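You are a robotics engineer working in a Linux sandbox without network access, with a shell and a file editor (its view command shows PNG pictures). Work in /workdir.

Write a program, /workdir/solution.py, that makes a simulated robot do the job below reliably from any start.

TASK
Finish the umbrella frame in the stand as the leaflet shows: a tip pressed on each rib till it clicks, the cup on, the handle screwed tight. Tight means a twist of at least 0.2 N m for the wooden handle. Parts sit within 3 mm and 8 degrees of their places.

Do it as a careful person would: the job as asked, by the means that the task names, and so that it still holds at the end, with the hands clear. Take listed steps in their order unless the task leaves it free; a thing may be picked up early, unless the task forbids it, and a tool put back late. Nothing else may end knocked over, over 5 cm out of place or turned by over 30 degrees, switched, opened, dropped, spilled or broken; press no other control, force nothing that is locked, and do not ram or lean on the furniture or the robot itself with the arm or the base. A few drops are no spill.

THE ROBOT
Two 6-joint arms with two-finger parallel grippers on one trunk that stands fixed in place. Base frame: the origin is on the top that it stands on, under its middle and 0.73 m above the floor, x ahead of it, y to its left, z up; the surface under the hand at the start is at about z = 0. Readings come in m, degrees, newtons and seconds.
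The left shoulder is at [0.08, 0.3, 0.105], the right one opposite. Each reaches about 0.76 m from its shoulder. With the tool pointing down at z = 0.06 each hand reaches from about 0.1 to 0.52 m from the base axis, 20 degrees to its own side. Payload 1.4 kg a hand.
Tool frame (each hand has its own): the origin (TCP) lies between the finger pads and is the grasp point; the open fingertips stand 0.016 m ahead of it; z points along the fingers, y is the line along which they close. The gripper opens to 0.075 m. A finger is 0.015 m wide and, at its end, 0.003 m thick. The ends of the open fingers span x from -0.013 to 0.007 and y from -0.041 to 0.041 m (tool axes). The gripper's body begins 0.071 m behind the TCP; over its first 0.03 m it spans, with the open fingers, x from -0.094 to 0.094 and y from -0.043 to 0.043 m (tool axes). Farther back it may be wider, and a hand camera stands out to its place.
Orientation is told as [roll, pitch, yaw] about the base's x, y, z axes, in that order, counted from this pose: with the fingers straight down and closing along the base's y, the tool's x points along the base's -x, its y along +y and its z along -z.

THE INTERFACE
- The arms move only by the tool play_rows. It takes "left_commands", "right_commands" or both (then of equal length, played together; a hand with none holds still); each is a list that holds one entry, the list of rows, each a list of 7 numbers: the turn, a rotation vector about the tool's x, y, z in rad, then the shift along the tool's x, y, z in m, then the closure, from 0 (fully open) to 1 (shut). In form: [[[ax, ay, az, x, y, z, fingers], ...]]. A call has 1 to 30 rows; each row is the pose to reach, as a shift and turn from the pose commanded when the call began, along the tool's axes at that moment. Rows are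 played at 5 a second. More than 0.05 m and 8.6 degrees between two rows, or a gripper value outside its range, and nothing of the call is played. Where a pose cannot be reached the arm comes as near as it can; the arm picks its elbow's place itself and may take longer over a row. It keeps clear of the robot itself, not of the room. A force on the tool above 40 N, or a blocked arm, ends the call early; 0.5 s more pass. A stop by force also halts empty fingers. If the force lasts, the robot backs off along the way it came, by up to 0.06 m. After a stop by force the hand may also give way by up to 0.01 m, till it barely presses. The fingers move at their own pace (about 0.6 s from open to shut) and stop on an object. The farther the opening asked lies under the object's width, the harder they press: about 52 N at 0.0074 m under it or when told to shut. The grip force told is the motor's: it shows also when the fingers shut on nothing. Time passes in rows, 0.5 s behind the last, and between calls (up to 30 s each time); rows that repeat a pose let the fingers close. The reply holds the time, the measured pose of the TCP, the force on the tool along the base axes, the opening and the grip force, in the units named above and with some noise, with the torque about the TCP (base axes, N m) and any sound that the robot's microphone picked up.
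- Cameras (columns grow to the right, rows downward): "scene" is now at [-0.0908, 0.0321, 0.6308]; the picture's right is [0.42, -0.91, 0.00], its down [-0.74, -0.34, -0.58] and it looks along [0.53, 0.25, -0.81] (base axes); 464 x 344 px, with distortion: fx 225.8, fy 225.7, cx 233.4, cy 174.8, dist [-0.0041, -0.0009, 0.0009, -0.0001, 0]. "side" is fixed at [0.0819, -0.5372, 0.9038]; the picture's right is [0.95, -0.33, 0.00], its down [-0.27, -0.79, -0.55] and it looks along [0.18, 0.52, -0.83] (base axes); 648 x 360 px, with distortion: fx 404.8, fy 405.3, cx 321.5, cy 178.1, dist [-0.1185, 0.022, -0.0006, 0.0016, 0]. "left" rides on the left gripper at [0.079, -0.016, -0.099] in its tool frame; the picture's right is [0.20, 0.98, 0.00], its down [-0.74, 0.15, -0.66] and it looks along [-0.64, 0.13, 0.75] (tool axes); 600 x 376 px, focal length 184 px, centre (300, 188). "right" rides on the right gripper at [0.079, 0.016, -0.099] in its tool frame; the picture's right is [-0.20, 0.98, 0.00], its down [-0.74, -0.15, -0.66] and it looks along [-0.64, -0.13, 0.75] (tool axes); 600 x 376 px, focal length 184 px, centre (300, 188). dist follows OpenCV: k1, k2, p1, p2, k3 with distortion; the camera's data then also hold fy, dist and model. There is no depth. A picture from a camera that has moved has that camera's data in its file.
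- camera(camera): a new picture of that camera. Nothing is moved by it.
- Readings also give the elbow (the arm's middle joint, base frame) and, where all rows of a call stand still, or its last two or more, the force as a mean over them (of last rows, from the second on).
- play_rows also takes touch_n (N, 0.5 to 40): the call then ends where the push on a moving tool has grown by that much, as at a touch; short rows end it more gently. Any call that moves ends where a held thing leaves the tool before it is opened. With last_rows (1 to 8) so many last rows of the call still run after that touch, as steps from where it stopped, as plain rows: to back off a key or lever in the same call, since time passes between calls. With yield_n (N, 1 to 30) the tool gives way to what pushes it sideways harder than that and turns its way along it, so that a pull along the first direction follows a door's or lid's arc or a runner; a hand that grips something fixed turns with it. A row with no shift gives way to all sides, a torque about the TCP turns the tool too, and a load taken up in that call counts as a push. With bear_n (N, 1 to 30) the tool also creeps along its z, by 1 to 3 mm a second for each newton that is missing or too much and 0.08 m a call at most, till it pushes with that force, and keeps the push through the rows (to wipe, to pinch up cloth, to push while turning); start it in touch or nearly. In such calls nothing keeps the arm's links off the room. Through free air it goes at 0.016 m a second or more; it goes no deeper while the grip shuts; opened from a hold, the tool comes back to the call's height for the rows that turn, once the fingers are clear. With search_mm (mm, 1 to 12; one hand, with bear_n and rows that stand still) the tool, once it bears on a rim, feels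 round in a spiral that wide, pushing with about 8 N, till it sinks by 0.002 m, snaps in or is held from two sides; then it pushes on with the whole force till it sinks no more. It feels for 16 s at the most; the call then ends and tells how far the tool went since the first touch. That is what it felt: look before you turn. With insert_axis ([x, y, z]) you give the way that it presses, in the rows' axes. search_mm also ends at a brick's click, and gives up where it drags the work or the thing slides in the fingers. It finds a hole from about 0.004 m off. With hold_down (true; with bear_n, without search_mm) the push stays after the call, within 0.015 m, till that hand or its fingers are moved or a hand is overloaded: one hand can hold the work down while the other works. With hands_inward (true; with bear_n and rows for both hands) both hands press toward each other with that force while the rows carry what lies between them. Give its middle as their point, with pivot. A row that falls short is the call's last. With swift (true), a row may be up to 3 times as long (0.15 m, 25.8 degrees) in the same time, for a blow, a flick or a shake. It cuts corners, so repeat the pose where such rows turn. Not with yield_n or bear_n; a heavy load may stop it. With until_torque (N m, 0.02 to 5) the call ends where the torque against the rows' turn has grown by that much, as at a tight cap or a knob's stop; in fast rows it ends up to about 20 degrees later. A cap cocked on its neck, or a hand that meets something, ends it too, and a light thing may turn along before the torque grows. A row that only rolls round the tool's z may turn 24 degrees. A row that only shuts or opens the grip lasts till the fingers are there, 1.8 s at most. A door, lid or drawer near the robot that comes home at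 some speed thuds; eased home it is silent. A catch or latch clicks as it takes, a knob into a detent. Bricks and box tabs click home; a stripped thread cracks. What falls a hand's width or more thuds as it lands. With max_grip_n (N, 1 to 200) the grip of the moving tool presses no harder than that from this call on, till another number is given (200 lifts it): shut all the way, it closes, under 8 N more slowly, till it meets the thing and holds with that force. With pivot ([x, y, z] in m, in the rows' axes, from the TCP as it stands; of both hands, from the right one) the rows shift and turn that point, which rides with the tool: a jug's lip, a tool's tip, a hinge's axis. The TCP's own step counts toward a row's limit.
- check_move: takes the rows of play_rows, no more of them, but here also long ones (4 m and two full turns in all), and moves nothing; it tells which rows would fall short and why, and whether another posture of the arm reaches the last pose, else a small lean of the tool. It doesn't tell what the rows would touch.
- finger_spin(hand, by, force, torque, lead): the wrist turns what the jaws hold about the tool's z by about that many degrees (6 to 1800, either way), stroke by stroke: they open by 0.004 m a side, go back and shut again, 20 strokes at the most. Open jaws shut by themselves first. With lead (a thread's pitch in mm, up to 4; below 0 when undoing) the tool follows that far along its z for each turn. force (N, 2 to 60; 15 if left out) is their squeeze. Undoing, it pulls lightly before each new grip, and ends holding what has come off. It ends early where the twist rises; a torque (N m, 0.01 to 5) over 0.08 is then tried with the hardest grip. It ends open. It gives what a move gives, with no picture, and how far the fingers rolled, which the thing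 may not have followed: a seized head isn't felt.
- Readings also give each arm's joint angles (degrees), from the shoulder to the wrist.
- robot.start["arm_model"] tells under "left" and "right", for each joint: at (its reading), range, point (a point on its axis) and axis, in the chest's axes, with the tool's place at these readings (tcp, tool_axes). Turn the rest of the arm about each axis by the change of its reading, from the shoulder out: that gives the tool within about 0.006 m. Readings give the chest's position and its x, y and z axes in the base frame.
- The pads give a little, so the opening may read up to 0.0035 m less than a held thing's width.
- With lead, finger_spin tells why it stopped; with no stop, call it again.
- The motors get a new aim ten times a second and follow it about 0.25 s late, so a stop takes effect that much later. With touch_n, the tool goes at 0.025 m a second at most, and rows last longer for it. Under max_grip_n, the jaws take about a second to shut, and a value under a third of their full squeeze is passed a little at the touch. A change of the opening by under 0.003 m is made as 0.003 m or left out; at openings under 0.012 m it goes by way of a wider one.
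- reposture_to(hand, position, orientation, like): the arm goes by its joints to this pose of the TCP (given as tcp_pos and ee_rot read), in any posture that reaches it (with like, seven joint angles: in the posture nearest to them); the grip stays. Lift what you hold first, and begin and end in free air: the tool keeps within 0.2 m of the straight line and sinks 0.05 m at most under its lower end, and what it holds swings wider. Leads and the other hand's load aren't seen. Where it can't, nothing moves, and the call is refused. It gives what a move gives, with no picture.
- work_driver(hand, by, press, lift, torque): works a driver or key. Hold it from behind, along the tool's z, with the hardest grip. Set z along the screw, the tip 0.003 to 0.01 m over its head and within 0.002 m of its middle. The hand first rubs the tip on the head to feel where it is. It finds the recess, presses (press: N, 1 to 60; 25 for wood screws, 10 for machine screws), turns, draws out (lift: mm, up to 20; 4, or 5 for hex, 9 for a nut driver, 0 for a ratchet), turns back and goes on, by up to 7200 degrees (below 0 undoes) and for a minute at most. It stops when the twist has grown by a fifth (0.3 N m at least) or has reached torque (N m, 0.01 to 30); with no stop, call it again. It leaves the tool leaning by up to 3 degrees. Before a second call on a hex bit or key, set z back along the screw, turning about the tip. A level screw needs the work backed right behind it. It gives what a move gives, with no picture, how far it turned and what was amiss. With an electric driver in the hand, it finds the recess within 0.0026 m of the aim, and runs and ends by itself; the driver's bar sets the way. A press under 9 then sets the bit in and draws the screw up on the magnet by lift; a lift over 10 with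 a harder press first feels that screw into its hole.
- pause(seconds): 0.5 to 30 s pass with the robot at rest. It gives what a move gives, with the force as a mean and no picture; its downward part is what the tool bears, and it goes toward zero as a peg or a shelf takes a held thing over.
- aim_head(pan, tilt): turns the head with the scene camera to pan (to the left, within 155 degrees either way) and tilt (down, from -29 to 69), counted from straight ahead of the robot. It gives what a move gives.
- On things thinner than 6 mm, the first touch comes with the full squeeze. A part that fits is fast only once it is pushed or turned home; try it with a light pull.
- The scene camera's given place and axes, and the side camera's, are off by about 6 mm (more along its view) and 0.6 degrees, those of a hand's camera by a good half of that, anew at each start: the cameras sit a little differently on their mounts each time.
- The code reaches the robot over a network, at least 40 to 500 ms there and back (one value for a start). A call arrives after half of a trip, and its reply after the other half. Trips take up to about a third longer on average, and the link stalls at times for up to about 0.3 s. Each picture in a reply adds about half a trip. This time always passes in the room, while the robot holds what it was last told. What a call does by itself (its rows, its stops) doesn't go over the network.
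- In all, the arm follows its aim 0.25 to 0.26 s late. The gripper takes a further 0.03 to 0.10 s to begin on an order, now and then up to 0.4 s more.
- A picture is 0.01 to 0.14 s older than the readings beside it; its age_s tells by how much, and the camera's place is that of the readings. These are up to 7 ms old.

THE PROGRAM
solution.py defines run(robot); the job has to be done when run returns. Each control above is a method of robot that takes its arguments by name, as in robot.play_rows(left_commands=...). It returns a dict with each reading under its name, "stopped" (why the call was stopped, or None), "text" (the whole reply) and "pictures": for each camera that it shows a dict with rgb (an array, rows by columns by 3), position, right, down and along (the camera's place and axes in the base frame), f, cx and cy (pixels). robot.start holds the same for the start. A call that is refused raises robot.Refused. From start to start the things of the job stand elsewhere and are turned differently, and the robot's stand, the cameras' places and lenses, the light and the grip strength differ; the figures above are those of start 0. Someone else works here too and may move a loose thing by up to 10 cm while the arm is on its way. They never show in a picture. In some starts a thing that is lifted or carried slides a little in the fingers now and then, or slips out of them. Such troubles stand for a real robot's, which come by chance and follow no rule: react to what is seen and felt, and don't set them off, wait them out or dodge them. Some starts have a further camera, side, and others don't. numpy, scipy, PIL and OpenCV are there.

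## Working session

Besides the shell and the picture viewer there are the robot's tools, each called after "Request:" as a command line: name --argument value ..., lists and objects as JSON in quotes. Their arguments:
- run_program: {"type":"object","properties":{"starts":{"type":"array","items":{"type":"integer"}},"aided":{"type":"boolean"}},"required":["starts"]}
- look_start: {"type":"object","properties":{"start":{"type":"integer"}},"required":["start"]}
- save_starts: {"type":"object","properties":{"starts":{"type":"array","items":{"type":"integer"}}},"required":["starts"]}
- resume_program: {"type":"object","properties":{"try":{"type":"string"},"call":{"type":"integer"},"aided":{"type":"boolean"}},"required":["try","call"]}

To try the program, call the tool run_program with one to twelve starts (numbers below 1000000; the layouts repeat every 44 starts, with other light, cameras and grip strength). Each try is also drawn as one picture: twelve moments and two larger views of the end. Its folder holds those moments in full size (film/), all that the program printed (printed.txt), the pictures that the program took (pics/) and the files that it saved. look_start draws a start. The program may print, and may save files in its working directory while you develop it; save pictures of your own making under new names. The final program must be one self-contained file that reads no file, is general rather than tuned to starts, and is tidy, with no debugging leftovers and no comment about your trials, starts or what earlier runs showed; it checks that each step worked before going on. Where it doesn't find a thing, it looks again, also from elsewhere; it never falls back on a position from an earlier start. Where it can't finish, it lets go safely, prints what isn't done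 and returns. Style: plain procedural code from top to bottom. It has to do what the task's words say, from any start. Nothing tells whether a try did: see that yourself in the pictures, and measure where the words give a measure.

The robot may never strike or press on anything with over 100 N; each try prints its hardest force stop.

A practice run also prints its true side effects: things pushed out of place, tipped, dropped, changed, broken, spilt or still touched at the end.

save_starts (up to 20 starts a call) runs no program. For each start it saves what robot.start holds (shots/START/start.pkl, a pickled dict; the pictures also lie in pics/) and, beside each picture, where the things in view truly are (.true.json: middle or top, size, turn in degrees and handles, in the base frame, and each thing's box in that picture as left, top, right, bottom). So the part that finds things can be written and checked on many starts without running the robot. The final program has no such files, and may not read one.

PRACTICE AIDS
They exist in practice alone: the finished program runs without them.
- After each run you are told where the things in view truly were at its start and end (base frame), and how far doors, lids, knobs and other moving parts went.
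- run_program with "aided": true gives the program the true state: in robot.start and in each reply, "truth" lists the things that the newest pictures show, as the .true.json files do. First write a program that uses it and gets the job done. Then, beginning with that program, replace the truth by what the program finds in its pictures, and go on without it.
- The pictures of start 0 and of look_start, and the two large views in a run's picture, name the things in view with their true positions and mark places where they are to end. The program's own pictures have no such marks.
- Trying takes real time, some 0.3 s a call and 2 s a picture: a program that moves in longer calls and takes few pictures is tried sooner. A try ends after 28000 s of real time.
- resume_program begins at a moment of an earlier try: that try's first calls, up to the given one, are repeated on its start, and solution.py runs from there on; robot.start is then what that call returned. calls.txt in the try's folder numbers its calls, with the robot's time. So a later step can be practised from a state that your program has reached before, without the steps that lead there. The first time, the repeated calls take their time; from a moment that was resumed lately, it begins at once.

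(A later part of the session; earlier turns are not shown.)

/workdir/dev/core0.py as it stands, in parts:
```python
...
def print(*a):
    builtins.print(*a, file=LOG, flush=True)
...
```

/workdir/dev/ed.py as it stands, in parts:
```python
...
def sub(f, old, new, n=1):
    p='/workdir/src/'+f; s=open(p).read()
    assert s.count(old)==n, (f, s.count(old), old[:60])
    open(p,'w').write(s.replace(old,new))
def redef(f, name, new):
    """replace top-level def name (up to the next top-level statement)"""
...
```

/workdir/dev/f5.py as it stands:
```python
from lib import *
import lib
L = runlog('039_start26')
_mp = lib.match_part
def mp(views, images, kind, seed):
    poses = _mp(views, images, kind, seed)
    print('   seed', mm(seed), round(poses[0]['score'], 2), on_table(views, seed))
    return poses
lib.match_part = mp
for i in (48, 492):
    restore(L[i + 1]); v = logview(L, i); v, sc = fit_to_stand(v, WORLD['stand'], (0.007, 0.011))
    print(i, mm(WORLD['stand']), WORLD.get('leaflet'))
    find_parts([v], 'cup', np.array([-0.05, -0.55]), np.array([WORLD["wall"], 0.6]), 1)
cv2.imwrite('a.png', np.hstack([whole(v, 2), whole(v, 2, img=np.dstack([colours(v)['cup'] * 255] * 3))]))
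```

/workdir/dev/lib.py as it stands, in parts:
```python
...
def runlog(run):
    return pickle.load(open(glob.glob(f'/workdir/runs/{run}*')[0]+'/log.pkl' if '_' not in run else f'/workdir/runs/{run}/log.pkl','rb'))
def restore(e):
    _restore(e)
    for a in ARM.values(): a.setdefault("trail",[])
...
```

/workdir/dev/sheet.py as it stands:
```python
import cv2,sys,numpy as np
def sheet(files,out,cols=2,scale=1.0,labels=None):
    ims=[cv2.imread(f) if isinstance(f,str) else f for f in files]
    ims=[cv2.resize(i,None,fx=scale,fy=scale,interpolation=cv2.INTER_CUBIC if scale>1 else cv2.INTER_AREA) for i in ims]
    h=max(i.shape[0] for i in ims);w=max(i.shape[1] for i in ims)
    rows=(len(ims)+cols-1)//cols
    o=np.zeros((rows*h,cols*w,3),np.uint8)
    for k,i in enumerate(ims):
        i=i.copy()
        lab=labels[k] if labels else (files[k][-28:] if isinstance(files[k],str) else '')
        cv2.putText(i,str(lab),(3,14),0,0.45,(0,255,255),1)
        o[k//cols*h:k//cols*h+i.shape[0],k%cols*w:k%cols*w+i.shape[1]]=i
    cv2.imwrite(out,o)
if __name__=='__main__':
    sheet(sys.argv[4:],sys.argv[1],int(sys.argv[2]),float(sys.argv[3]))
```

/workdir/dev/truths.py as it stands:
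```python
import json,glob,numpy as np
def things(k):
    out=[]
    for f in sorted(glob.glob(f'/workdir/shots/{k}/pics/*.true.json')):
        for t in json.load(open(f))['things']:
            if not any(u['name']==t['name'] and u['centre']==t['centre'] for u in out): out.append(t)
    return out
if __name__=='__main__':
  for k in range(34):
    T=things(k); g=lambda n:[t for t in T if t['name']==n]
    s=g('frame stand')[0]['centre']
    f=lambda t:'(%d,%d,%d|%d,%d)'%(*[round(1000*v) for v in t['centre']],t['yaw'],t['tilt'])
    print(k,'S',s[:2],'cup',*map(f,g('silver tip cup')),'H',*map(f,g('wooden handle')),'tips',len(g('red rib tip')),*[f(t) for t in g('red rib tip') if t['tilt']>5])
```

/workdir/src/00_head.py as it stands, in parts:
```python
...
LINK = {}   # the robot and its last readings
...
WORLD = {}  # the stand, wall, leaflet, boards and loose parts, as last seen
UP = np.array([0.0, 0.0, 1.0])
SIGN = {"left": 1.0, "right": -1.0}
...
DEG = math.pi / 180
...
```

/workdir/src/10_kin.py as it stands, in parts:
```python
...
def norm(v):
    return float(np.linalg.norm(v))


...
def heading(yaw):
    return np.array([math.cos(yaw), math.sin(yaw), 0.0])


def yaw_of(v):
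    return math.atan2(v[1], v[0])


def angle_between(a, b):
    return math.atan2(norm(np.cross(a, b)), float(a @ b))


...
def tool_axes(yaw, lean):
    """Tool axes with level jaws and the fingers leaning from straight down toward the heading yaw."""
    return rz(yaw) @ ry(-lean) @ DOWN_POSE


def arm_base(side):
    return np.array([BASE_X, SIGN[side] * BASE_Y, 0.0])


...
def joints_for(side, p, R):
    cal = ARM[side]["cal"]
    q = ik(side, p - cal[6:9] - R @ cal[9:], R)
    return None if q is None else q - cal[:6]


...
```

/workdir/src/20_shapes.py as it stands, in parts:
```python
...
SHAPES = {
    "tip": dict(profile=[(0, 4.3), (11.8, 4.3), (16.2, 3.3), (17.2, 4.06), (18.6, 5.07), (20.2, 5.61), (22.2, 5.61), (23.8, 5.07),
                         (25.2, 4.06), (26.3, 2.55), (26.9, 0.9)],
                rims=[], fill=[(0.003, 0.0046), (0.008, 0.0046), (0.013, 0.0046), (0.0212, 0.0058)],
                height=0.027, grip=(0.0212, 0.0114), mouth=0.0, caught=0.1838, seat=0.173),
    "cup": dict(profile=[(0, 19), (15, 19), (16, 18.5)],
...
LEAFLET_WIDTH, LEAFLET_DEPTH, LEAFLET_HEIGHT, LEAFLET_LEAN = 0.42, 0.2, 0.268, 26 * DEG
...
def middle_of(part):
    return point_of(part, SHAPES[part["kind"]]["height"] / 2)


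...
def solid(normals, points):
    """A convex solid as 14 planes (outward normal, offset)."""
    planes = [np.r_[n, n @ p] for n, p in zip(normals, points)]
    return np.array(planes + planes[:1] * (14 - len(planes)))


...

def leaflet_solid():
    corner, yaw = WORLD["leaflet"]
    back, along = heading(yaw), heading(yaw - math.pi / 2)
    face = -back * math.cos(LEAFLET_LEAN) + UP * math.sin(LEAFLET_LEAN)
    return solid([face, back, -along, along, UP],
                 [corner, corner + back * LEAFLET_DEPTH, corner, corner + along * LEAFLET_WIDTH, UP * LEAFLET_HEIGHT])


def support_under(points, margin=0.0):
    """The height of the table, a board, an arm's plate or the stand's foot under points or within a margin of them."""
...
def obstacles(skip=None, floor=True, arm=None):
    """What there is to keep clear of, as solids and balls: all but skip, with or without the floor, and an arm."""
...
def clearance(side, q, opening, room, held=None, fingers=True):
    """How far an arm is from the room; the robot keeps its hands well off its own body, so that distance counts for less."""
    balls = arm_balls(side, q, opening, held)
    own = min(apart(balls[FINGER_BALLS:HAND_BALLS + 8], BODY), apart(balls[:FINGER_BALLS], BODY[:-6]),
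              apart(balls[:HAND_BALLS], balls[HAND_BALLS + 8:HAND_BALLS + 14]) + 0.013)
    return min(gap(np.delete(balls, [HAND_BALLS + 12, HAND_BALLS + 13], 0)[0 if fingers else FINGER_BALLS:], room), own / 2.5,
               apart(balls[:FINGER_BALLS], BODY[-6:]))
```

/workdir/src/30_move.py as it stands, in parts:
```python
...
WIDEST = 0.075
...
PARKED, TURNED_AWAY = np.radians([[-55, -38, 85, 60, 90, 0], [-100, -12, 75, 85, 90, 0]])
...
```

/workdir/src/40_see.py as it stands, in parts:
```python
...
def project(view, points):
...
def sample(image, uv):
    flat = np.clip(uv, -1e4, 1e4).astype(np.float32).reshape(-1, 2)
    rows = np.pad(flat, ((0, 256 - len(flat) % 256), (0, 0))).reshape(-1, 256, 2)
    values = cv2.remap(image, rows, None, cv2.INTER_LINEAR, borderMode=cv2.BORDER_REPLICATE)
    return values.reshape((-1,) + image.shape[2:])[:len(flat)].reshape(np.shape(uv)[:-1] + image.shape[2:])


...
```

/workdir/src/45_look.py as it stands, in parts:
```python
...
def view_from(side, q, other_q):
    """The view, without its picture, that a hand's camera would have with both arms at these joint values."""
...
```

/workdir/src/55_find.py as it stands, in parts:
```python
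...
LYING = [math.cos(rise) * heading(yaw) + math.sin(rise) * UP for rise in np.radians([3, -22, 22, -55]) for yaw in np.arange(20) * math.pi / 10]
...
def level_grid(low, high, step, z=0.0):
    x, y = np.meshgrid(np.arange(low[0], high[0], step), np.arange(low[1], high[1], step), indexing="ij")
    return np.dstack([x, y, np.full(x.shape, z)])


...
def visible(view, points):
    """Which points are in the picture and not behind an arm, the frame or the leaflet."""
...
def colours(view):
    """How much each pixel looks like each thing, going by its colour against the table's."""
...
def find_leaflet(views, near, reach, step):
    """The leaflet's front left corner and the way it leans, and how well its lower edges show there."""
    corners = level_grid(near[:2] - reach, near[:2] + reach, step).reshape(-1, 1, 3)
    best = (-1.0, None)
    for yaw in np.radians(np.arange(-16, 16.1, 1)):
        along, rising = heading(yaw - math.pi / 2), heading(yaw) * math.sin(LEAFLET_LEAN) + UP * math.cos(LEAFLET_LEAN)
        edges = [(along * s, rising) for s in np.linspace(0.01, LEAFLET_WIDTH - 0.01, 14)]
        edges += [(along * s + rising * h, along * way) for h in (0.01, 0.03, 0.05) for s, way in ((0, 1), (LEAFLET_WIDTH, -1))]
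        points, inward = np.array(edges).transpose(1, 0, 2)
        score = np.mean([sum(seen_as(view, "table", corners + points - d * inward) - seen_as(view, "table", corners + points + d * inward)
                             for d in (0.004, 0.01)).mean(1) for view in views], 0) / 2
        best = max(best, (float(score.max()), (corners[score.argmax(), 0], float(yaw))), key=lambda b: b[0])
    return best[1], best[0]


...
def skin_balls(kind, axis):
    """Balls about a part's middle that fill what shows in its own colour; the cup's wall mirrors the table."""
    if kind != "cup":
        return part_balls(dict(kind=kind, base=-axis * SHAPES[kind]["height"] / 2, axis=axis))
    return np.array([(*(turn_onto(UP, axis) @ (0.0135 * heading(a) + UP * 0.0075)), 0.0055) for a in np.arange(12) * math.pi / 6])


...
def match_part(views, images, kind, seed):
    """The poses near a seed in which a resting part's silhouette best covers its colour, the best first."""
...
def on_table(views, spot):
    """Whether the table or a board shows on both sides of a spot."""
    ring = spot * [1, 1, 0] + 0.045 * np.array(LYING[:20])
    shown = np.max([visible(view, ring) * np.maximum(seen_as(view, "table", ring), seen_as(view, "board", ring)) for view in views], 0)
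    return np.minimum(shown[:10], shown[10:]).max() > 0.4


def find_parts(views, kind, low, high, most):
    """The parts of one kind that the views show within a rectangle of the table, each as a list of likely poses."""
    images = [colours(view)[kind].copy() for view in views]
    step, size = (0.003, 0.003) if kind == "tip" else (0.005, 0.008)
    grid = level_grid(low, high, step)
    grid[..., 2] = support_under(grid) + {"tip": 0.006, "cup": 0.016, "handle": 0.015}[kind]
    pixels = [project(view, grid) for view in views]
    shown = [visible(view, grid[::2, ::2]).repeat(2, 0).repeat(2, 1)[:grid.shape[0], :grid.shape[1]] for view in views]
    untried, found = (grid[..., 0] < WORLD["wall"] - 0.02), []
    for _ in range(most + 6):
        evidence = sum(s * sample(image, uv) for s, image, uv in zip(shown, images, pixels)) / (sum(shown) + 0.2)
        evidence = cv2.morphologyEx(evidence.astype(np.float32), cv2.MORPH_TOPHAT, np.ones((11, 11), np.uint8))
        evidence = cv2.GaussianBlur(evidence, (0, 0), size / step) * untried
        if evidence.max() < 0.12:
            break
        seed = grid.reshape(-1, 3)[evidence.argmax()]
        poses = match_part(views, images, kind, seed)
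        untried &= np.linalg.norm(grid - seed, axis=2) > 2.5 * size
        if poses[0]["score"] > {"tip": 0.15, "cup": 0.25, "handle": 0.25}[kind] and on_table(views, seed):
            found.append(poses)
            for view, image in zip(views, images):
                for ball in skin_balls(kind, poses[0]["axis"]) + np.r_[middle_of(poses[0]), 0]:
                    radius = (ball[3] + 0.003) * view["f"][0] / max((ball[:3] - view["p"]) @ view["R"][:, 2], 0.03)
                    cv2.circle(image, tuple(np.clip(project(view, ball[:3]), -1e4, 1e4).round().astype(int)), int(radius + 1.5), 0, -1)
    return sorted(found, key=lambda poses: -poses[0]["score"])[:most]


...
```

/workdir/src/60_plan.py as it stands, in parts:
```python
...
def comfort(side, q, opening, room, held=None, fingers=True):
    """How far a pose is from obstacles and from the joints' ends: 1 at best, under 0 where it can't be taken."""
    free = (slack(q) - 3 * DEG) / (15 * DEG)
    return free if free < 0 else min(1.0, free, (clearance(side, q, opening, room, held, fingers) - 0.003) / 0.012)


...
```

View /workdir/dev/a.png

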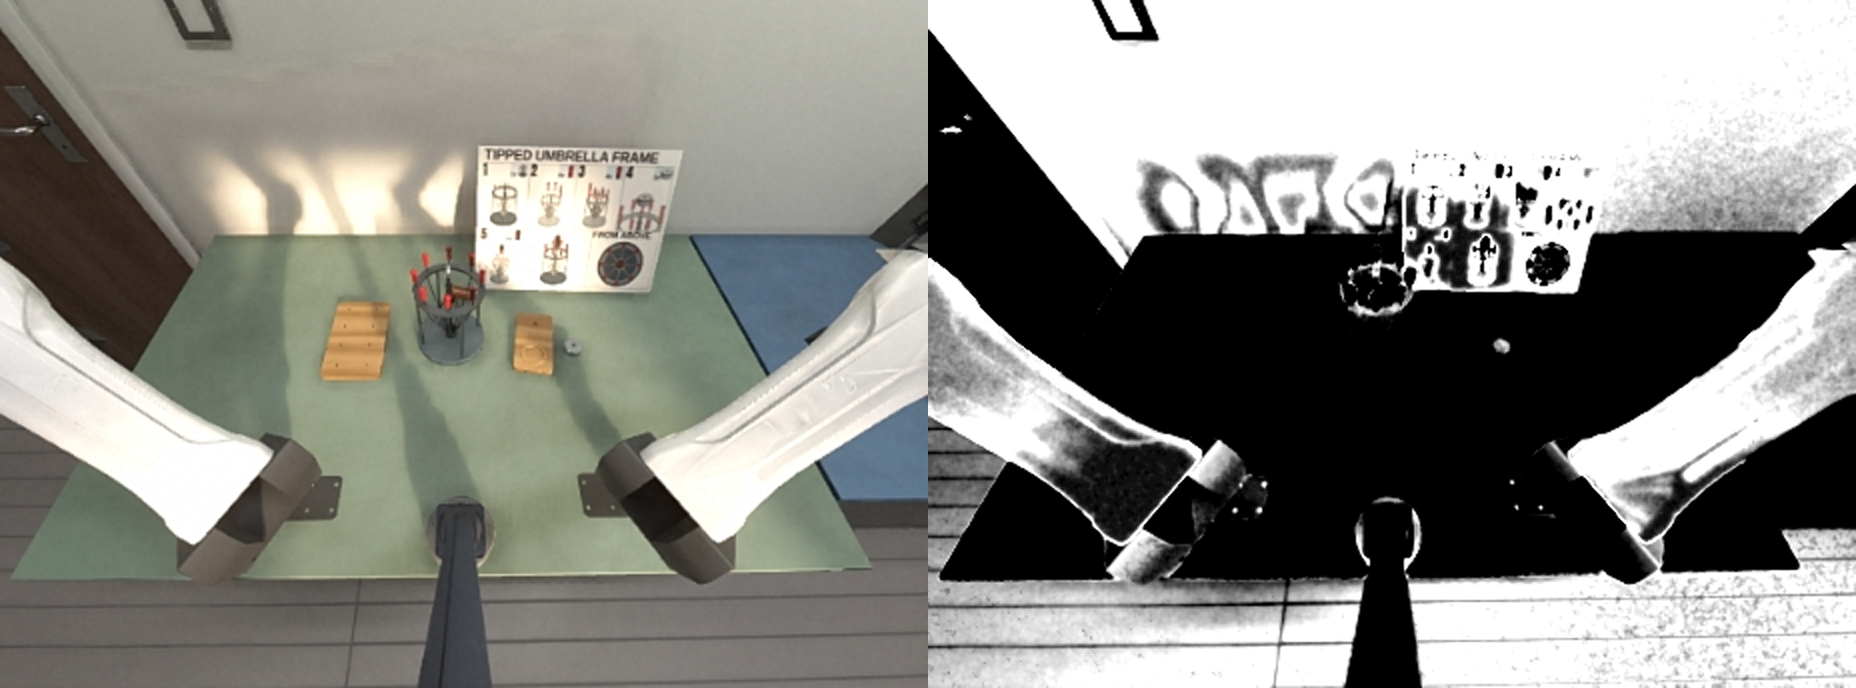

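```bash
cd /workdir; cp -r src dev/bak/039; cat > /tmp/e.py <<'EOF'
import sys; sys.path.insert(0,'/workdir/dev')
from ed import sub, redef
sub('55_find.py', '''    untried, found = (grid[..., 0] < WORLD["wall"] - 0.02), []
    for _ in range(most + 6):
''', '''    from_leaflet = (grid * [1, 1, 0] @ leaflet_solid()[:, :3].T - leaflet_solid()[:, 3]).max(2)
    untried, matched, found = (grid[..., 0] < WORLD["wall"] - 0.02) & (from_leaflet > SHAPES[kind]["grip"][1] / 2 - 0.005), 0, []
    for _ in range(50):
''')
sub('55_find.py', '''        if evidence.max() < 0.12:
            break
        seed = grid.reshape(-1, 3)[evidence.argmax()]
        poses = match_part(views, images, kind, seed)
        untried &= np.linalg.norm(grid - seed, axis=2) > 2.5 * size
        if poses[0]["score"] > {"tip": 0.15, "cup": 0.25, "handle": 0.25}[kind] and on_table(views, seed):
''', '''        if evidence.max() < 0.12 or matched == most + 6:
            break
        seed = grid.reshape(-1, 3)[evidence.argmax()]
        untried &= np.linalg.norm(grid - seed, axis=2) > 2.5 * size
        if not on_table(views, seed):
            continue
        poses, matched = match_part(views, images, kind, seed), matched + 1
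        if poses[0]["score"] > {"tip": 0.15, "cup": 0.25, "handle": 0.25}[kind]:
''')
EOF
python3 /tmp/e.py; cd dev; cat ed.py | head -20; time python3 f5.py; P="PLAN|PICK|LOST|SEARCH|NO WAY|REFUSED|CHECK" W=170 ./sm 039 31 700 2000 | head -40
```

```text
# helper for edits: from ed import sub, cut
def sub(f, old, new, n=1):
    p='/workdir/src/'+f; s=open(p).read()
    assert s.count(old)==n, (f, s.count(old), old[:60])
    open(p,'w').write(s.replace(old,new))
def redef(f, name, new):
    """replace top-level def name (up to the next top-level statement)"""
    import re
    p='/workdir/src/'+f; s=open(p).read()
    m=re.search(r'^(@functools.cache\n)?def %s\(.*?(?=^\n\n\S|\Z)'%name, s, re.S|re.M)
    assert m, name
    new=new.strip('\n')
    if new: s=s[:m.start()]+new+'\n'+s[m.end():]
    else: s=s[:m.start()]+s[m.end()+2:] if m.end()<len(s) else s[:m.start()].rstrip('\n')+'\n'
    open(p,'w').write(s)
48 [391.1  20.8   0. ] (array([ 0.5401, -0.0328,  0.    ]), -0.03490658503988659)
   seed [ 360. -240.   16.] 0.4 True
   seed [520. -60.  16.] 0.27 True
   seed [ 510. -405.   16.] 0.3 True
   seed [ 520. -155.   16.] 0.28 True
   seed [ 515. -260.   16.] 0.19 True
   seed [ 515. -235.   16.] 0.2 True
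   seed [ -0. -45.  16.] 0.16 True
492 [391.1  20.8   0. ] (array([ 0.5401, -0.0328,  0.    ]), -0.03490658503988659)
   seed [ 365. -240.   16.] 0.33 True
   seed [ 510. -370.   16.] 0.28 True
   seed [ -5. -45.  16.] 0.16 True
   seed [ 515. -270.   16.] 0.22 True
   seed [ 515. -250.   16.] 0.21 True
   seed [-0. 45. 16.] 0.14 True
   seed [ 515. -230.   16.] 0.2 True
[768 1224s] PLAN cup [173. 28. 8.] yaw 0 tilt 0 s0.86 f0.00 err [-3.3 0.5 0. ] 0 right value 1.01
[779 1254s] PICK cup [172. 29. 8.] yaw -77 tilt 0 s0.73 f0.49 err [-3.6 2. -0.1] 0 right m1.01 d1.01 skew 0 lean 40 open 60.0 back True
[824 1328s] PLAN handle [ 422. -165. 15.] yaw 144 tilt 87 s0.76 f0.00 err [ 0.1 -2.3 -0.1] 87 right value 0.76
[830 1338s] PICK handle [ 416. -164. 14.] yaw 140 tilt 85 s0.82 f0.27 err [-5.7 -1.3 -0.9] 87 right m0.50 d0.50 skew 0 lean 91 open 52.0 back True
[846 1363s] LOST right [ 420.2 -200.2 113.5]
[846 1363s] SEARCH handle [ 0.4202 -0.2002 0.1135]
[860 1383s] PLAN handle [593. 24. 15.] yaw 180 tilt 87 s0.34 f0.00 err [475.9 413.1 -0. ] 87 left value 0.20
[866 1393s] SEARCH handle [0.593 0.0244 0.015 ]
[903 1458s] PLAN handle [ 106. -387. 15.] yaw 72 tilt 87 s0.78 f0.00 err [-11.5 2.1 -0.3] 87 right value 0.11
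[907 1466s] NO WAY left [87.0327 42.7712 56.2983 50.7212 91.1089 2.8852]
[907 1466s] SEARCH handle [ 0.1056 -0.3866 0.0147]
[912 1476s] CHECK 26 left hand row 25, 26 (row 25: the arm would meet the other arm; short by 0.018 m and 1.0 degrees; no clear posture reaches the last pose from here
[916 1482s] NO WAY left [87.0327 42.589 59.9448 47.257 91.1089 2.8852]
[920 1492s] NO WAY left [87.0327 44.7465 44.7165 60.3278 91.1089 2.8852]
[953 1560s] PLAN handle [ 106. -387. 15.] yaw 72 tilt 87 s0.77 f0.00 err [-11.5 2.1 -0.3] 87 right value 0.11
[957 1568s] NO WAY left [87.0327 42.7712 56.2983 50.7212 91.1089 2.8852]
[957 1568s] SEARCH handle [ 0.1056 -0.3866 0.0147]
[961 1581s] NO WAY left [87.0327 42.589 59.9448 47.257 91.1089 2.8852]
[966 1594s] CHECK 20 left hand row 19, 20 (row 19: the arm would meet the other arm; short by 0.011 m and 2.0 degrees; no clear posture reaches the last pose from here
[970 1601s] NO WAY left [87.0327 44.7465 44.7165 60.3278 91.1089 2.8852]
[988 1638s] NO WAY left [ 67.5746 17.0451 105.9231 78.384 90.4004 3.2557]
[990 1648s] NO WAY left [ 67.5746 17.0451 105.9231 78.384 90.4004 3.2557]
[990 1648s] NO WAY left [ 77.6312 15.9475 107.333 77.6363 95.3811 -8.6142]
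[990 1648s] NO WAY left [ 67.7468 1.1538 117.4865 65.5252 90.6788 3.5025]
[1004 1690s] PLAN handle [ 106. -387. 15.] yaw 72 tilt 87 s0.75 f0.00 err [-11.5 2.1 -0.3] 87 right value 0.11
[1008 1698s] NO WAY left [87.0327 42.7712 56.2983 50.7212 91.1089 2.8852]
[1008 1698s] SEARCH handle [ 0.1056 -0.3866 0.0147]
[1013 1710s] CHECK 22 left hand row 21, 22 (row 21: the arm would meet the other arm; short by 0.013 m and 3.0 degrees; no clear posture reaches the last pose from here
[1017 1717s] NO WAY left [87.0327 42.589 59.9448 47.257 91.1089 2.8852]
[1021 1728s] NO WAY left [87.0327 44.7465 44.7165 60.3278 91.1089 2.8852]
[1056 1803s] PLAN handle [ 106. -391. 15.] yaw -108 tilt 87 s0.75 f0.00 err [-11.5 -2.3 -0.3] 87 right value 0.60
[1060 1810s] NO WAY left [87.051 44.2169 53.7916 51.7823 91.1061 2.8801]
[1060 1810s] SEARCH handle [ 0.1056 -0.391 0.0147]
[1064 1824s] NO WAY left [ 78.3342 53.616 39.7081 60.0188 76.5057 -25.4797]
[1068 1837s] NO WAY left [87.051 43.9409 57.6075 48.2423 91.1061 2.8801]
[1072 1850s] NO WAY left [87.051 46.6468 41.3255 61.8184 91.1061 2.8801]
[1090 1887s] NO WAY left [ 67.5746 17.0451 105.9231 78.384 90.4004 3.2557]
[1092 1897s] NO WAY left [ 67.5746 17.0451 105.9231 78.384 90.4004 3.2557]
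[1108 1930s] PLAN handle [ 124. -368. 31.] yaw 0 tilt 0 s0.44 f0.00 err [ 6.7 20.3 16. ] 87 right value 0.04
[1115 1945s] NO WAY right [-55. -38. 85. 60. 90. 0.]
real	0m2.470s
user	0m3.513s
sys	0m0.080s
```

```bash
cd /workdir; cat src/10_kin.py | sed -n 1,171p
```

```text
# ---------------------------------------------------------------- rotations and kinematics

DOWN_POSE = np.diag([-1.0, 1.0, -1.0])
BASE_X, BASE_Y, SHOULDER_OUT, SHOULDER_Z = 0.06, 0.3, 0.02, 0.105
UPPER, FORE, FORE_BEND, WRIST = 0.264, 0.2522, 13.76 * DEG, 0.0739
TCP_FROM_WRIST = np.array([0.044, 0.0, 0.1663])
LIMITS = np.radians([[-148, 173], [-88, 118], [2, 175], [-88, 88], [2, 178], [-118, 118]])
STIFFNESS = np.array([80.0, 80, 80, 10, 10, 10])
BACKLASH = np.radians([0.2, 0.06, 0.06, 0.06, 0.05, 0.05])
CAL_SIGMA = np.r_[np.radians([1, 1, 1.5, 2.5, 2.5, 3]), 0.02, 0.02, 0.005, [0.001] * 3]


def rot(v):
    return cv2.Rodrigues(np.asarray(v, float))[0]


def rotvec(R):
    return Rotation.from_matrix(R).as_rotvec()


def rx(a):
    c, s = math.cos(a), math.sin(a)
    return np.array([[1, 0, 0], [0, c, -s], [0, s, c]])


def ry(a):
    c, s = math.cos(a), math.sin(a)
    return np.array([[c, 0, s], [0, 1, 0], [-s, 0, c]])


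def rz(a):
    c, s = math.cos(a), math.sin(a)
    return np.array([[c, -s, 0], [s, c, 0], [0, 0, 1]])


def norm(v):
    return float(np.linalg.norm(v))


def unit(v):
    return np.asarray(v, float) / (norm(v) + 1e-12)


def heading(yaw):
    return np.array([math.cos(yaw), math.sin(yaw), 0.0])


def yaw_of(v):
    return math.atan2(v[1], v[0])


def angle_between(a, b):
    return math.atan2(norm(np.cross(a, b)), float(a @ b))


def turn_onto(a, b):
    """The least rotation that takes direction a to direction b."""
    return rot(unit(np.cross(a, b)) * angle_between(a, b))


def tool_axes(yaw, lean):
    """Tool axes with level jaws and the fingers leaning from straight down toward the heading yaw."""
    return rz(yaw) @ ry(-lean) @ DOWN_POSE


def arm_base(side):
    return np.array([BASE_X, SIGN[side] * BASE_Y, 0.0])


def chain(side, q):
    """Shoulder, elbow, wrist, the crossing of the last two axes, the fifth axis, the TCP and the tool's axes."""
    s = SIGN[side]
    R = rz(-s * q[0])
    shoulder = arm_base(side) + UP * SHOULDER_Z + R[:, 0] * SHOULDER_OUT
    elbow = shoulder + (R @ ry(q[1]))[:, 2] * UPPER
    wrist = elbow + (R @ ry(q[1] + q[2] - FORE_BEND))[:, 2] * FORE
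    R = R @ ry(q[1] + q[2] + q[3])
    cross = wrist + R[:, 2] * WRIST
    axes = R @ rx(-s * (q[4] - math.pi / 2)) @ rz(-s * q[5])
    return shoulder, elbow, wrist, cross, R[:, 0], cross + axes @ TCP_FROM_WRIST, axes


def fk(side, q):
    return chain(side, q)[5:]


def ik(side, p, R):
    s = SIGN[side]
    w = p - R @ TCP_FROM_WRIST - arm_base(side) - UP * SHOULDER_Z
    M = rz(-yaw_of(w)) @ R
    pitch = math.atan2(M[0, 2], M[2, 2]) % (2 * math.pi)
    u = math.hypot(w[0], w[1]) - SHOULDER_OUT - WRIST * math.sin(pitch)
    v = w[2] - WRIST * math.cos(pitch)
    c = (u * u + v * v - UPPER ** 2 - FORE ** 2) / (2 * UPPER * FORE)
    if abs(c) > 1:
        return None
    bend = math.acos(c)
    q2 = math.atan2(u, v) - math.atan2(FORE * math.sin(bend), UPPER + FORE * c)
    q3 = bend + FORE_BEND
    q5 = math.pi / 2 + s * math.asin(max(-1.0, min(1.0, M[1, 2])))
    return np.array([-s * yaw_of(w), q2, q3, pitch - q2 - q3, q5, -s * math.atan2(M[1, 0], M[1, 1])])


def slack(q):
    """How far the joints are from their ends, from a stretched elbow and from the wrist's dead point."""
    if q is None:
        return -1.0
    return float(min((q - LIMITS[:, 0]).min(), (LIMITS[:, 1] - q).min(), q[2] - 30 * DEG, 72 * DEG - abs(q[4] - math.pi / 2)))


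def bearing(side, q, point, force):
    """The command under which the soft joints, standing at q, push with this force at a point of the tool."""
    places = [p + R @ point for p, R in (true_pose(side, q + d) for d in np.eye(7, 6, -1) * 1e-6)]
    return q + (places[1:] - places[0]) @ force / 1e-6 / STIFFNESS


def friction_lag(side, q, ways):
    """How far the command has to lead joints that turn these ways; that grows with the weight that they bear."""
    shoulder, _, wrist, cross, _, tcp, _ = chain(side, q)
    arm_out, hand_out = norm((wrist - shoulder)[:2]), norm(((cross + tcp) / 2 - wrist)[:2])
    lag = np.radians([0.65, 0.25 + (4.1 - 1.1 * ways[1]) * arm_out, 1.05, 0.85 + 3.5 * hand_out, 0.88, 0.9])
    return ways * (lag + np.where(ways > 0, *ARM[side]["drag"]))


def true_pose(side, q, cal=None):
    """Where the tool truly is at these joint readings: with joint, base and tool offsets."""
    cal = ARM[side]["cal"] if cal is None else cal
    p, R = fk(side, q + cal[:6])
    return p + cal[6:9] + R @ cal[9:], R


def joints_for(side, p, R):
    cal = ARM[side]["cal"]
    q = ik(side, p - cal[6:9] - R @ cal[9:], R)
    return None if q is None else q - cal[:6]


def read_pose(side):
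    reply = LINK["reply"]
    turn = Rotation.from_euler("xyz", reply[side + "_ee_rot"], degrees=True).as_matrix()
    return np.array(reply[side + "_tcp_pos"], float), turn @ DOWN_POSE


def commanded(side):
    return ik(side, *ARM[side]["command"])


def joints_now(side):
    q = ik(side, *read_pose(side))
    return q - BACKLASH * np.tanh((commanded(side) - q) / 0.004)


def tool(side):
    return true_pose(side, joints_now(side))


def start_error(side, cal):
    return true_pose(side, ARM[side]["first"], cal)[0] - fk(side, ARM[side]["first"])[0]


def calibrate(side):
    """Fits the arm's offsets to the tool poses that its camera has measured; the readings are right at the start pose."""
    def misfit(cal):
        rows = []
        for q, p, R in ARM[side]["seen"][-14:]:
            pm, Rm = true_pose(side, q, cal)
            rows.append(np.r_[(pm - p) / 0.001, rotvec(Rm @ R.T) / 0.006])
        return np.r_[np.ravel(rows), cal / CAL_SIGMA, start_error(side, cal) / WORLD["doubt"]]
    ARM[side]["cal"] = least_squares(misfit, ARM[side]["cal"], loss="soft_l1", f_scale=1.5, x_scale=CAL_SIGMA, max_nfev=15).x
```

```bash
cd /workdir; cat > /tmp/e.py <<'EOF'
import sys; sys.path.insert(0,'/workdir/dev')
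from ed import sub, redef
redef('55_find.py', 'find_parts', '''
def erase(view, image, balls):
    for *centre, radius in balls:
        depth = (centre - view["p"]) @ view["R"][:, 2]
        if depth > 0.03:
            pixel = np.clip(project(view, np.array(centre)), -1e4, 1e4).round().astype(int)
            cv2.circle(image, tuple(pixel), int((radius + 0.003) * view["f"][0] / depth + 1.5), 0, -1)


def find_parts(views, kind, low, high, most):
    """The parts of one kind that the views show within a rectangle of the table, each as a list of likely poses."""
    images = [colours(view)[kind].copy() for view in views]
    corner, (along, rising) = WORLD["leaflet"][0], leaflet_axes(WORLD["leaflet"][1])
    paper = [(*(corner + s * along + h * rising), 0.007) for s in np.linspace(0.005, LEAFLET_WIDTH - 0.005, 42) for h in np.arange(0.005, 0.08, 0.01)]
    for view, image in zip(views, images) if kind == "cup" else ():
        erase(view, image, paper)
    step, size = (0.003, 0.003) if kind == "tip" else (0.005, 0.008)
    grid = level_grid(low, high, step)
    grid[..., 2] = support_under(grid) + {"tip": 0.006, "cup": 0.016, "handle": 0.015}[kind]
    pixels = [project(view, grid) for view in views]
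    shown = [visible(view, grid[::2, ::2]).repeat(2, 0).repeat(2, 1)[:grid.shape[0], :grid.shape[1]] for view in views]
    untried, matched, found = grid[..., 0] < WORLD["wall"] - 0.02, 0, []
    for _ in range(50):
        evidence = sum(s * sample(image, uv) for s, image, uv in zip(shown, images, pixels)) / (sum(shown) + 0.2)
        evidence = cv2.morphologyEx(evidence.astype(np.float32), cv2.MORPH_TOPHAT, np.ones((11, 11), np.uint8))
        evidence = cv2.GaussianBlur(evidence, (0, 0), size / step) * untried
        if evidence.max() < 0.12 or matched == most + 6:
            break
        seed = grid.reshape(-1, 3)[evidence.argmax()]
        untried &= np.linalg.norm(grid - seed, axis=2) > 2.5 * size
        if not on_table(views, seed):
            continue
        poses, matched = match_part(views, images, kind, seed), matched + 1
        if poses[0]["score"] > {"tip": 0.15, "cup": 0.25, "handle": 0.25}[kind]:
            found.append(poses)
            for view, image in zip(views, images):
                erase(view, image, skin_balls(kind, poses[0]["axis"]) + np.r_[middle_of(poses[0]), 0])
    return sorted(found, key=lambda poses: -poses[0]["score"])[:most]
''')
sub('55_find.py', '''        along, rising = heading(yaw - math.pi / 2), heading(yaw) * math.sin(LEAFLET_LEAN) + UP * math.cos(LEAFLET_LEAN)
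''', '''        along, rising = leaflet_axes(yaw)
''')
sub('20_shapes.py', '''def leaflet_solid():
    corner, yaw = WORLD["leaflet"]
    back, along = heading(yaw), heading(yaw - math.pi / 2)
    face = -back * math.cos(LEAFLET_LEAN) + UP * math.sin(LEAFLET_LEAN)
    return solid([face, back, -along, along, UP],
''', '''def leaflet_axes(yaw):
    """The directions of the leaflet's lower edge and of its sides, if it leans toward this heading."""
    return heading(yaw - math.pi / 2), heading(yaw) * math.sin(LEAFLET_LEAN) + UP * math.cos(LEAFLET_LEAN)


def leaflet_solid():
    corner, yaw = WORLD["leaflet"]
    back, (along, rising) = heading(yaw), leaflet_axes(yaw)
    return solid([np.cross(along, rising), back, -along, along, UP],
''')
EOF
python3 /tmp/e.py; cd dev; python3 f5.py; python3 -c "
from lib import *
a,r=leaflet_axes(0.0); print(np.cross(a,r), -heading(0)*math.cos(LEAFLET_LEAN)+UP*math.sin(LEAFLET_LEAN))"; cat ../src/45_look.py ../src/50_begin.py
```

```text
48 [391.1  20.8   0. ] (array([ 0.5401, -0.0328,  0.    ]), -0.03490658503988659)
   seed [ 360. -240.   16.] 0.4 True
   seed [ -0. -45.  16.] 0.16 True
   seed [-0. 45. 16.] 0.14 True
   seed [ 25. -45.  16.] 0.14 True
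   seed [140. 280.  16.] 0.22 True
   seed [155. 305.  16.] 0.2 True
   seed [585.  25.  16.] -0.04 True
492 [391.1  20.8   0. ] (array([ 0.5401, -0.0328,  0.    ]), -0.03490658503988659)
   seed [ 365. -240.   16.] 0.33 True
   seed [ -5. -45.  16.] 0.16 True
   seed [-0. 45. 16.] 0.14 True
   seed [145. 280.  16.] 0.24 True
   seed [ 20. -45.  16.] 0.14 True
   seed [550.  90.  16.] 0.02 True
   seed [160. 300.  16.] 0.22 True
[-0.8988 -0.      0.4384] [-0.8988  0.      0.4384]


# ---------------------------------------------------------------- taking pictures

def picture_from(camera):
    """A new view, with the arms as they stood for it."""
    reply = LINK["robot"].camera(camera=camera)
    note("picture " + camera, reply)  #dbg
    view = dict(make_view(reply["pictures"][camera]), camera=camera)
    view["arms"] = np.vstack([arm_balls(side, joints_now(side), 0.0)[FINGER_BALLS:] for side in SIGN])
    view["hands"] = {side: (*tool(side), LINK["reply"][side + "_grip_width"]) for side in SIGN}
    view["n"] = len(DBG["log"]) - 1; DBG["log"][-1].update(arms=view["arms"], hands=view["hands"])  #dbg
    return view


def find_mount(side):
    """Measures where a hand's camera sits, against its own fingers."""
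    view, (p, R) = picture_from(side), read_pose(side)
    nominal = dict(view, p=R.T @ (view["p"] - p), R=R.T @ view["R"])
    fitted, score = fit_to_fingers(nominal, side)
    log("mount", side, mm(fitted["p"]), round(score, 2))  #dbg
    if ARM[side]["mount"] is None or score > ARM[side]["mount"][2]:
        ARM[side].update(mount=(fitted["p"], fitted["R"], score), lens={key: view[key] for key in ("f", "c", "dist", "size")})
    return score > 0.42


def place_view(view, side, q):
    p, R = true_pose(side, q)
    view.update(p=p + R @ ARM[side]["mount"][0], R=R @ ARM[side]["mount"][1], side=side, q=q, tool=(p, R))
    DBG["log"][view["n"]].update(view=(view["p"], view["R"]), tool=(p, R), q=q)  #dbg
    return view


def look(side):
    """A picture from a hand, placed by the arm's joints."""
    return place_view(picture_from(side), side, joints_now(side))


def view_from(side, q, other_q):
    """The view, without its picture, that a hand's camera would have with both arms at these joint values."""
    joints, widths = {side: q, OTHER[side]: other_q}, {side: WIDEST, OTHER[side]: LINK["reply"][OTHER[side] + "_grip_width"]}
    p, R = true_pose(side, q)
    return dict(ARM[side]["lens"], p=p + R @ ARM[side]["mount"][0], R=R @ ARM[side]["mount"][1],
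                arms=np.vstack([arm_balls(each, joints[each], 0.0)[FINGER_BALLS:] for each in SIGN]),
                hands={each: (*true_pose(each, joints[each]), widths[each]) for each in SIGN})


def look_at_stand(side):
    """A picture from a hand, placed by the stand in it; None where the stand isn't made out."""
    view, known = look(side), len(ARM[side]["seen"])
    fitted, score = fit_to_stand(view, WORLD["stand"], (0.012, 0.06) if known == 0 else (0.005, 0.025) if known < 4 else (0.003, 0.012))
    R = fitted["R"] @ ARM[side]["mount"][1].T
    fitted["tool"] = (fitted["p"] - R @ ARM[side]["mount"][0], R)
    log("locate", side, round(score, 2), mm(fitted["tool"][0] - view["tool"][0]), np.round(np.degrees(rotvec(fitted["R"] @ view["R"].T)), 1))  #dbg
    DBG["log"][view["n"]].update(view=(fitted["p"], fitted["R"]), tool=fitted["tool"], score=score)  #dbg
    return fitted if score > 0.22 else None


def follow_stand(views):
    """Moves the stand's model where the hands' views show that it has slid or turned; tells whether it had."""
    turns = np.radians(np.arange(-25, 25.1, 0.5))
    scores, places = np.zeros(len(turns)), []
    for view in views:
        p, R = true_pose(view["side"], view["q"])
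        back, eye, directions = rotvec(R @ view["tool"][1].T)[2], view["p"] - WORLD["stand"], edge_directions(view)
        circled = [dict(view, p=rz(back - turn) @ eye, R=rz(back - turn) @ view["R"]) for turn in turns]
        edges = [normals(each, stand_sites(each["p"])) for each in circled]
        scores += [(sample(directions, uv) * doubled(n))[inside(view, uv)].sum() / len(uv) for uv, n in edges]
        places.append(p - rz(back) @ (view["tool"][0] - WORLD["stand"]))
    scores = cv2.GaussianBlur(scores[None], (0, 0), 3.5)[0]
    if scores.max() - np.median(scores) < 0.04:
        return False
    turn, shift = turns[scores.argmax()], (np.mean(places, 0) - WORLD["stand"]) * [1, 1, 0]
    DBG["follow"] = (turn / DEG, shift, scores)  #dbg
    if max(abs(turn) / (3.8 * DEG), norm(shift) / 0.008) * len(views) < 1:
        return False
    log("   STAND", round(turn / DEG, 1), mm(shift))  #dbg
    WORLD.update(stand=WORLD["stand"] + shift, turn=WORLD["turn"] + turn)
    return True


def look_from_both(side):
    """Pictures from a hand and from the other, placed by the stand wherever that now is."""
    for _ in range(3):
        views = look_at_stand(side), look_at_stand(OTHER[side])
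        if not follow_stand([view for view in views if view]):
            break
    return views


# ---------------------------------------------------------------- getting ready

def begin(robot):
    LINK.update(robot=robot, reply=robot.start, heard="")
    WORLD.update({"turn": 0.0, "tipped": set(), "on stud": [], "parts": [], "boards": [], "refuted": [], "failed": [], "undone": [], "installs": {}, "table": {},
                  "doubt": np.array([0.012, 0.012, 0.002])})
    for side in SIGN:
        ARM[side] = dict(command=read_pose(side), adrift=True, drag=np.zeros((2, 6)), opening=WIDEST, cal=np.zeros(12), seen=[], held=None,
                         trail=[], mount=None, first=ik(side, *read_pose(side)))
    note("start", robot.start)  #dbg


def raise_arm(side):
    """Draws a hand back and up from the table, measures its camera against the wall, and parks it."""
    spot = np.array([0.28, SIGN[side] * BASE_Y, 0.0])
    play(side, through(side, [ik(side, spot + UP * 0.2, tool_axes(0, 30 * DEG))]))
    for lean, height in ((50, 0.33), (70, 0.38), (35, 0.28)):
        q = ik(side, spot + UP * height, tool_axes(0, lean * DEG))
        play(side, through(side, [q, q]))
        if find_mount(side):
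            break
    play(side, through(side, [PARKED, PARKED]))


def find_stand(view):
    """Where the stand is, going by one picture, and how well its edges fit there."""
    directions, guesses = edge_directions(view), []
    for x, y in itertools.product(np.arange(0.15, 0.56, 0.08), np.arange(-0.28, 0.29, 0.08)):
        spot = np.array([x, y, 0.0])
        local = moved(view, -spot)
        shift, score = best_shift(local, directions, stand_sites(local["p"]), int(view["f"][0] * 0.05 / norm(local["p"])) + 2)
        guesses.append((score, spot + on_level(local, project(local, UP * 0.1) + shift, 0.1) * [1, 1, 0]))
    guesses.sort(key=lambda g: -g[0])
    fitted, score, spot = max(((*fit_to_stand(view, spot, (0.012, 0.012)), spot) for _, spot in guesses[:3]), key=lambda f: f[1])
    return on_level(view, project(fitted, spot + UP * 0.08), 0.08) * [1, 1, 0], score


def learn_from(view):
    ARM[view["side"]]["seen"].append((view["q"], *view["tool"]))
    calibrate(view["side"])


def calibrate_arm(side):
    """Looks at the stand from several poses and fits the arm's offsets to them; returns the views."""
    views, outward = [], yaw_of(WORLD["stand"] - arm_base(side))
    for turn, lean, back, height in ((0, 35, 0.08, 0.26), (35, 35, 0.07, 0.25), (0, 25, 0.03, 0.245), (-35, 35, 0.07, 0.25),
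                                     (0, 50, 0.12, 0.22), (20, 45, 0.05, 0.29), (-20, 45, 0.05, 0.29), (0, 40, 0.11, 0.28)):
        yaw = outward + turn * DEG
        q = joints_for(side, WORLD["stand"] - back * heading(yaw) + UP * height, tool_axes(yaw, lean * DEG))
        if len(views) < 5 and slack(q) > 0 and travel(side, q):
            view = look_at_stand(side)
            if view:
                learn_from(view)
                views.append(view)
    log("cal", side, np.round(np.degrees(ARM[side]["cal"][:6]), 1), mm(ARM[side]["cal"][6:]))  #dbg
    return views


def recentre(views):
    """Corrects the stand's place by what both arms say of it, and places the views anew."""
    shift = -np.mean([start_error(side, ARM[side]["cal"]) for side in SIGN], 0) * [1, 1, 0]
    WORLD.update(stand=WORLD["stand"] + shift, doubt=np.full(3, 0.002))
    for side, arm in ARM.items():
        arm["seen"] = [(q, p + shift, R) for q, p, R in arm["seen"]]
        calibrate(side)
    log("recentre", mm(shift), mm(WORLD["stand"]))  #dbg
    return [moved(view, shift) for view in views]
```

```bash
cd /workdir/dev; cat > v12.py <<'EOF'
from lib import *
L = runlog('039_start31'); restore(L[903]); LINK['reply'] = L[903]
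room = obstacles()
def opts(spot, turns, leans, heights, shorts):
    out = []
    for side, turn, lean, height, short in itertools.product(SIGN, turns, leans, heights, shorts):
        yaw = yaw_of(spot - arm_base(side)) + turn
        q = joints_for(side, spot - short * heading(yaw) + UP * height, tool_axes(yaw, lean))
        if comfort(side, q, WIDEST, room) > 0.4 and clearance(side, q, WIDEST, room) > 0.016:
            view = view_from(side, q, PARKED)
            sight = spot - view["p"]
            if angle_between(sight, view["R"][:, 2]) < 36 * DEG:
                hidden = 1 - visible(view, spot + UP * 0.005 + 0.012 * np.array(LYING[:20:4])).mean()
                out.append((round(norm(sight) + 0.15 * angle_between(sight, -UP) + 0.4 * hidden, 2), side[0], round(turn, 1), lean, height, short, round(float(hidden), 1)))
    return sorted(out)
for spot in ([0.106, -0.387], [0.108, 0.273], [0.06, -0.42], [0.02, -0.2], [0.15, -0.3], [0.08, 0.0], [0.7, 0.3], [0.55, -0.5], [0.7, 0.05]):
    spot = np.array(spot + [0.01]); t = time.time()
    a = opts(spot, (0, -0.4, 0.4, -0.8, 0.8, -1.2, 1.2), (-0.4, -0.1, 0.2, 0.5), (0.07, 0.12, 0.17, 0.24), (-0.03, 0.02, 0.08, 0.16)); t1 = time.time()
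    b = opts(spot, np.arange(16) * math.pi / 8, (-0.7, -0.4, -0.1, 0.2, 0.5, 0.8), (0.07, 0.12, 0.17, 0.24), (-0.08, -0.03, 0.02, 0.08, 0.16, 0.24))
    print(spot, 'old', len(a), a[:2], round(t1 - t, 1)); print('      new', len(b), b[:4], round(time.time() - t1, 1))
EOF
python3 v12.py
```

```text
Traceback (most recent call last):
  File "/workdir/dev/v12.py", line 18, in <module>
    a = opts(spot, (0, -0.4, 0.4, -0.8, 0.8, -1.2, 1.2), (-0.4, -0.1, 0.2, 0.5), (0.07, 0.12, 0.17, 0.24), (-0.03, 0.02, 0.08, 0.16)); t1 = time.time()
  File "/workdir/dev/v12.py", line 10, in opts
    view = view_from(side, q, PARKED)
  File "/workdir/src/45_look.py", line 41, in view_from
    joints, widths = {side: q, OTHER[side]: other_q}, {side: WIDEST, OTHER[side]: LINK["reply"][OTHER[side] + "_grip_width"]}
                                                                                  ~~~~~~~~~~~~~^^^^^^^^^^^^^^^^^^^^^^^^^^^^^
KeyError: 'right_grip_width'
```

```bash
cd /workdir/dev; sed -i "s/LINK\['reply'\] = L\[903\]/LINK['reply'] = [e for e in L[:903] if e['tag'] == 'move'][-1]/" v12.py; python3 v12.py
```

```text
[ 0.106 -0.387  0.01 ] old 3 [(np.float64(0.47), 'l', -0.4, 0.5, 0.07, 0.16, 0.0), (np.float64(0.55), 'l', 0, 0.5, 0.07, 0.16, 0.2)] 0.1
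      new 26 [(np.float64(0.23), 'r', np.float64(0.0), -0.4, 0.07, -0.08, 0.0), (np.float64(0.23), 'r', np.float64(4.7), -0.4, 0.07, -0.08, 0.0), (np.float64(0.23), 'r', np.float64(5.1), -0.4, 0.07, -0.08, 0.0), (np.float64(0.23), 'r', np.float64(5.5), -0.4, 0.07, -0.08, 0.0)] 0.3
[0.108 0.273 0.01 ] old 14 [(np.float64(0.38), 'r', 0, 0.5, 0.07, 0.08, 0.0), (np.float64(0.38), 'r', 0.4, 0.5, 0.07, 0.08, 0.0)] 0.1
      new 34 [(np.float64(0.33), 'r', np.float64(0.8), 0.8, 0.07, 0.02, 0.0), (np.float64(0.38), 'r', np.float64(0.0), 0.5, 0.07, 0.08, 0.0), (np.float64(0.38), 'r', np.float64(0.4), 0.5, 0.07, 0.08, 0.0), (np.float64(0.38), 'r', np.float64(0.8), 0.5, 0.07, 0.08, 0.0)] 0.3
[ 0.06 -0.42  0.01] old 16 [(np.float64(0.21), 'r', -1.2, -0.4, 0.07, -0.03, 0.0), (np.float64(0.21), 'r', -0.8, -0.4, 0.07, -0.03, 0.0)] 0.1
      new 38 [(np.float64(0.21), 'r', np.float64(1.2), -0.4, 0.07, -0.03, 0.0), (np.float64(0.21), 'r', np.float64(5.1), -0.4, 0.07, -0.03, 0.0), (np.float64(0.21), 'r', np.float64(5.5), -0.4, 0.07, -0.03, 0.0), (np.float64(0.22), 'r', np.float64(5.1), -0.1, 0.07, -0.03, 0.0)] 0.4
[ 0.02 -0.2   0.01] old 14 [(np.float64(0.26), 'r', 1.2, -0.1, 0.12, -0.03, 0.0), (np.float64(0.26), 'r', 1.2, 0.2, 0.12, -0.03, 0.0)] 0.1
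      new 48 [(np.float64(0.2), 'l', np.float64(2.0), -0.4, 0.07, -0.03, 0.0), (np.float64(0.21), 'l', np.float64(2.0), -0.7, 0.07, 0.02, 0.0), (np.float64(0.22), 'l', np.float64(2.0), -0.7, 0.07, -0.03, 0.0), (np.float64(0.23), 'l', np.float64(2.0), -0.4, 0.07, -0.08, 0.0)] 0.4
[ 0.15 -0.3   0.01] old 11 [(np.float64(0.38), 'l', -0.4, 0.5, 0.07, 0.08, 0.0), (np.float64(0.38), 'l', 0, 0.5, 0.07, 0.08, 0.0)] 0.1
      new 39 [(np.float64(0.32), 'l', np.float64(5.9), 0.8, 0.07, 0.02, 0.0), (np.float64(0.38), 'l', np.float64(0.0), 0.5, 0.07, 0.08, 0.0), (np.float64(0.38), 'l', np.float64(0.0), 0.5, 0.12, 0.08, 0.0), (np.float64(0.38), 'l', np.float64(5.9), 0.5, 0.07, 0.08, 0.0)] 0.3
[0.08 0.   0.01] old 56 [(np.float64(0.2), 'l', 1.2, -0.4, 0.07, -0.03, 0.0), (np.float64(0.36), 'l', -1.2, 0.2, 0.07, 0.08, 0.0)] 0.2
      new 117 [(np.float64(0.2), 'l', np.float64(1.2), -0.4, 0.07, -0.03, 0.0), (np.float64(0.25), 'l', np.float64(2.0), -0.4, 0.12, -0.03, 0.0), (np.float64(0.25), 'r', np.float64(4.3), -0.4, 0.12, -0.03, 0.0), (np.float64(0.25), 'r', np.float64(4.7), -0.4, 0.12, -0.03, 0.0)] 0.7
[0.7  0.3  0.01] old 8 [(np.float64(0.45), 'l', 0, 0.2, 0.07, 0.16, 0.0), (np.float64(0.47), 'l', -0.4, 0.5, 0.07, 0.16, 0.0)] 0.0
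      new 60 [(np.float64(0.39), 'l', np.float64(0.0), 0.8, 0.12, 0.08, 0.0), (np.float64(0.39), 'l', np.float64(0.4), 0.8, 0.12, 0.08, 0.0), (np.float64(0.39), 'l', np.float64(5.9), 0.8, 0.12, 0.08, 0.0), (np.float64(0.4), 'l', np.float64(0.0), 0.8, 0.07, 0.08, 0.0)] 0.2
[ 0.55 -0.5   0.01] old 40 [(np.float64(0.24), 'r', -0.4, 0.5, 0.07, -0.03, 0.0), (np.float64(0.32), 'r', 0.8, 0.5, 0.12, 0.02, 0.0)] 0.1
      new 117 [(np.float64(0.21), 'r', np.float64(4.3), -0.4, 0.07, -0.03, 0.0), (np.float64(0.23), 'r', np.float64(4.3), -0.7, 0.07, -0.03, 0.0), (np.float64(0.23), 'r', np.float64(4.3), -0.4, 0.07, -0.08, 0.0), (np.float64(0.27), 'r', np.float64(4.3), -0.7, 0.12, -0.03, 0.0)] 0.3
[0.7  0.05 0.01] old 3 [(np.float64(0.47), 'l', -0.4, 0.5, 0.07, 0.16, 0.0), (np.float64(0.47), 'l', 0, 0.5, 0.07, 0.16, 0.0)] 0.0
      new 32 [(np.float64(0.39), 'l', np.float64(0.0), 0.8, 0.12, 0.08, 0.0), (np.float64(0.4), 'l', np.float64(0.0), 0.8, 0.07, 0.08, 0.0), (np.float64(0.47), 'l', np.float64(0.0), 0.5, 0.07, 0.16, 0.0), (np.float64(0.47), 'l', np.float64(0.0), 0.5, 0.12, 0.16, 0.0)] 0.1
```

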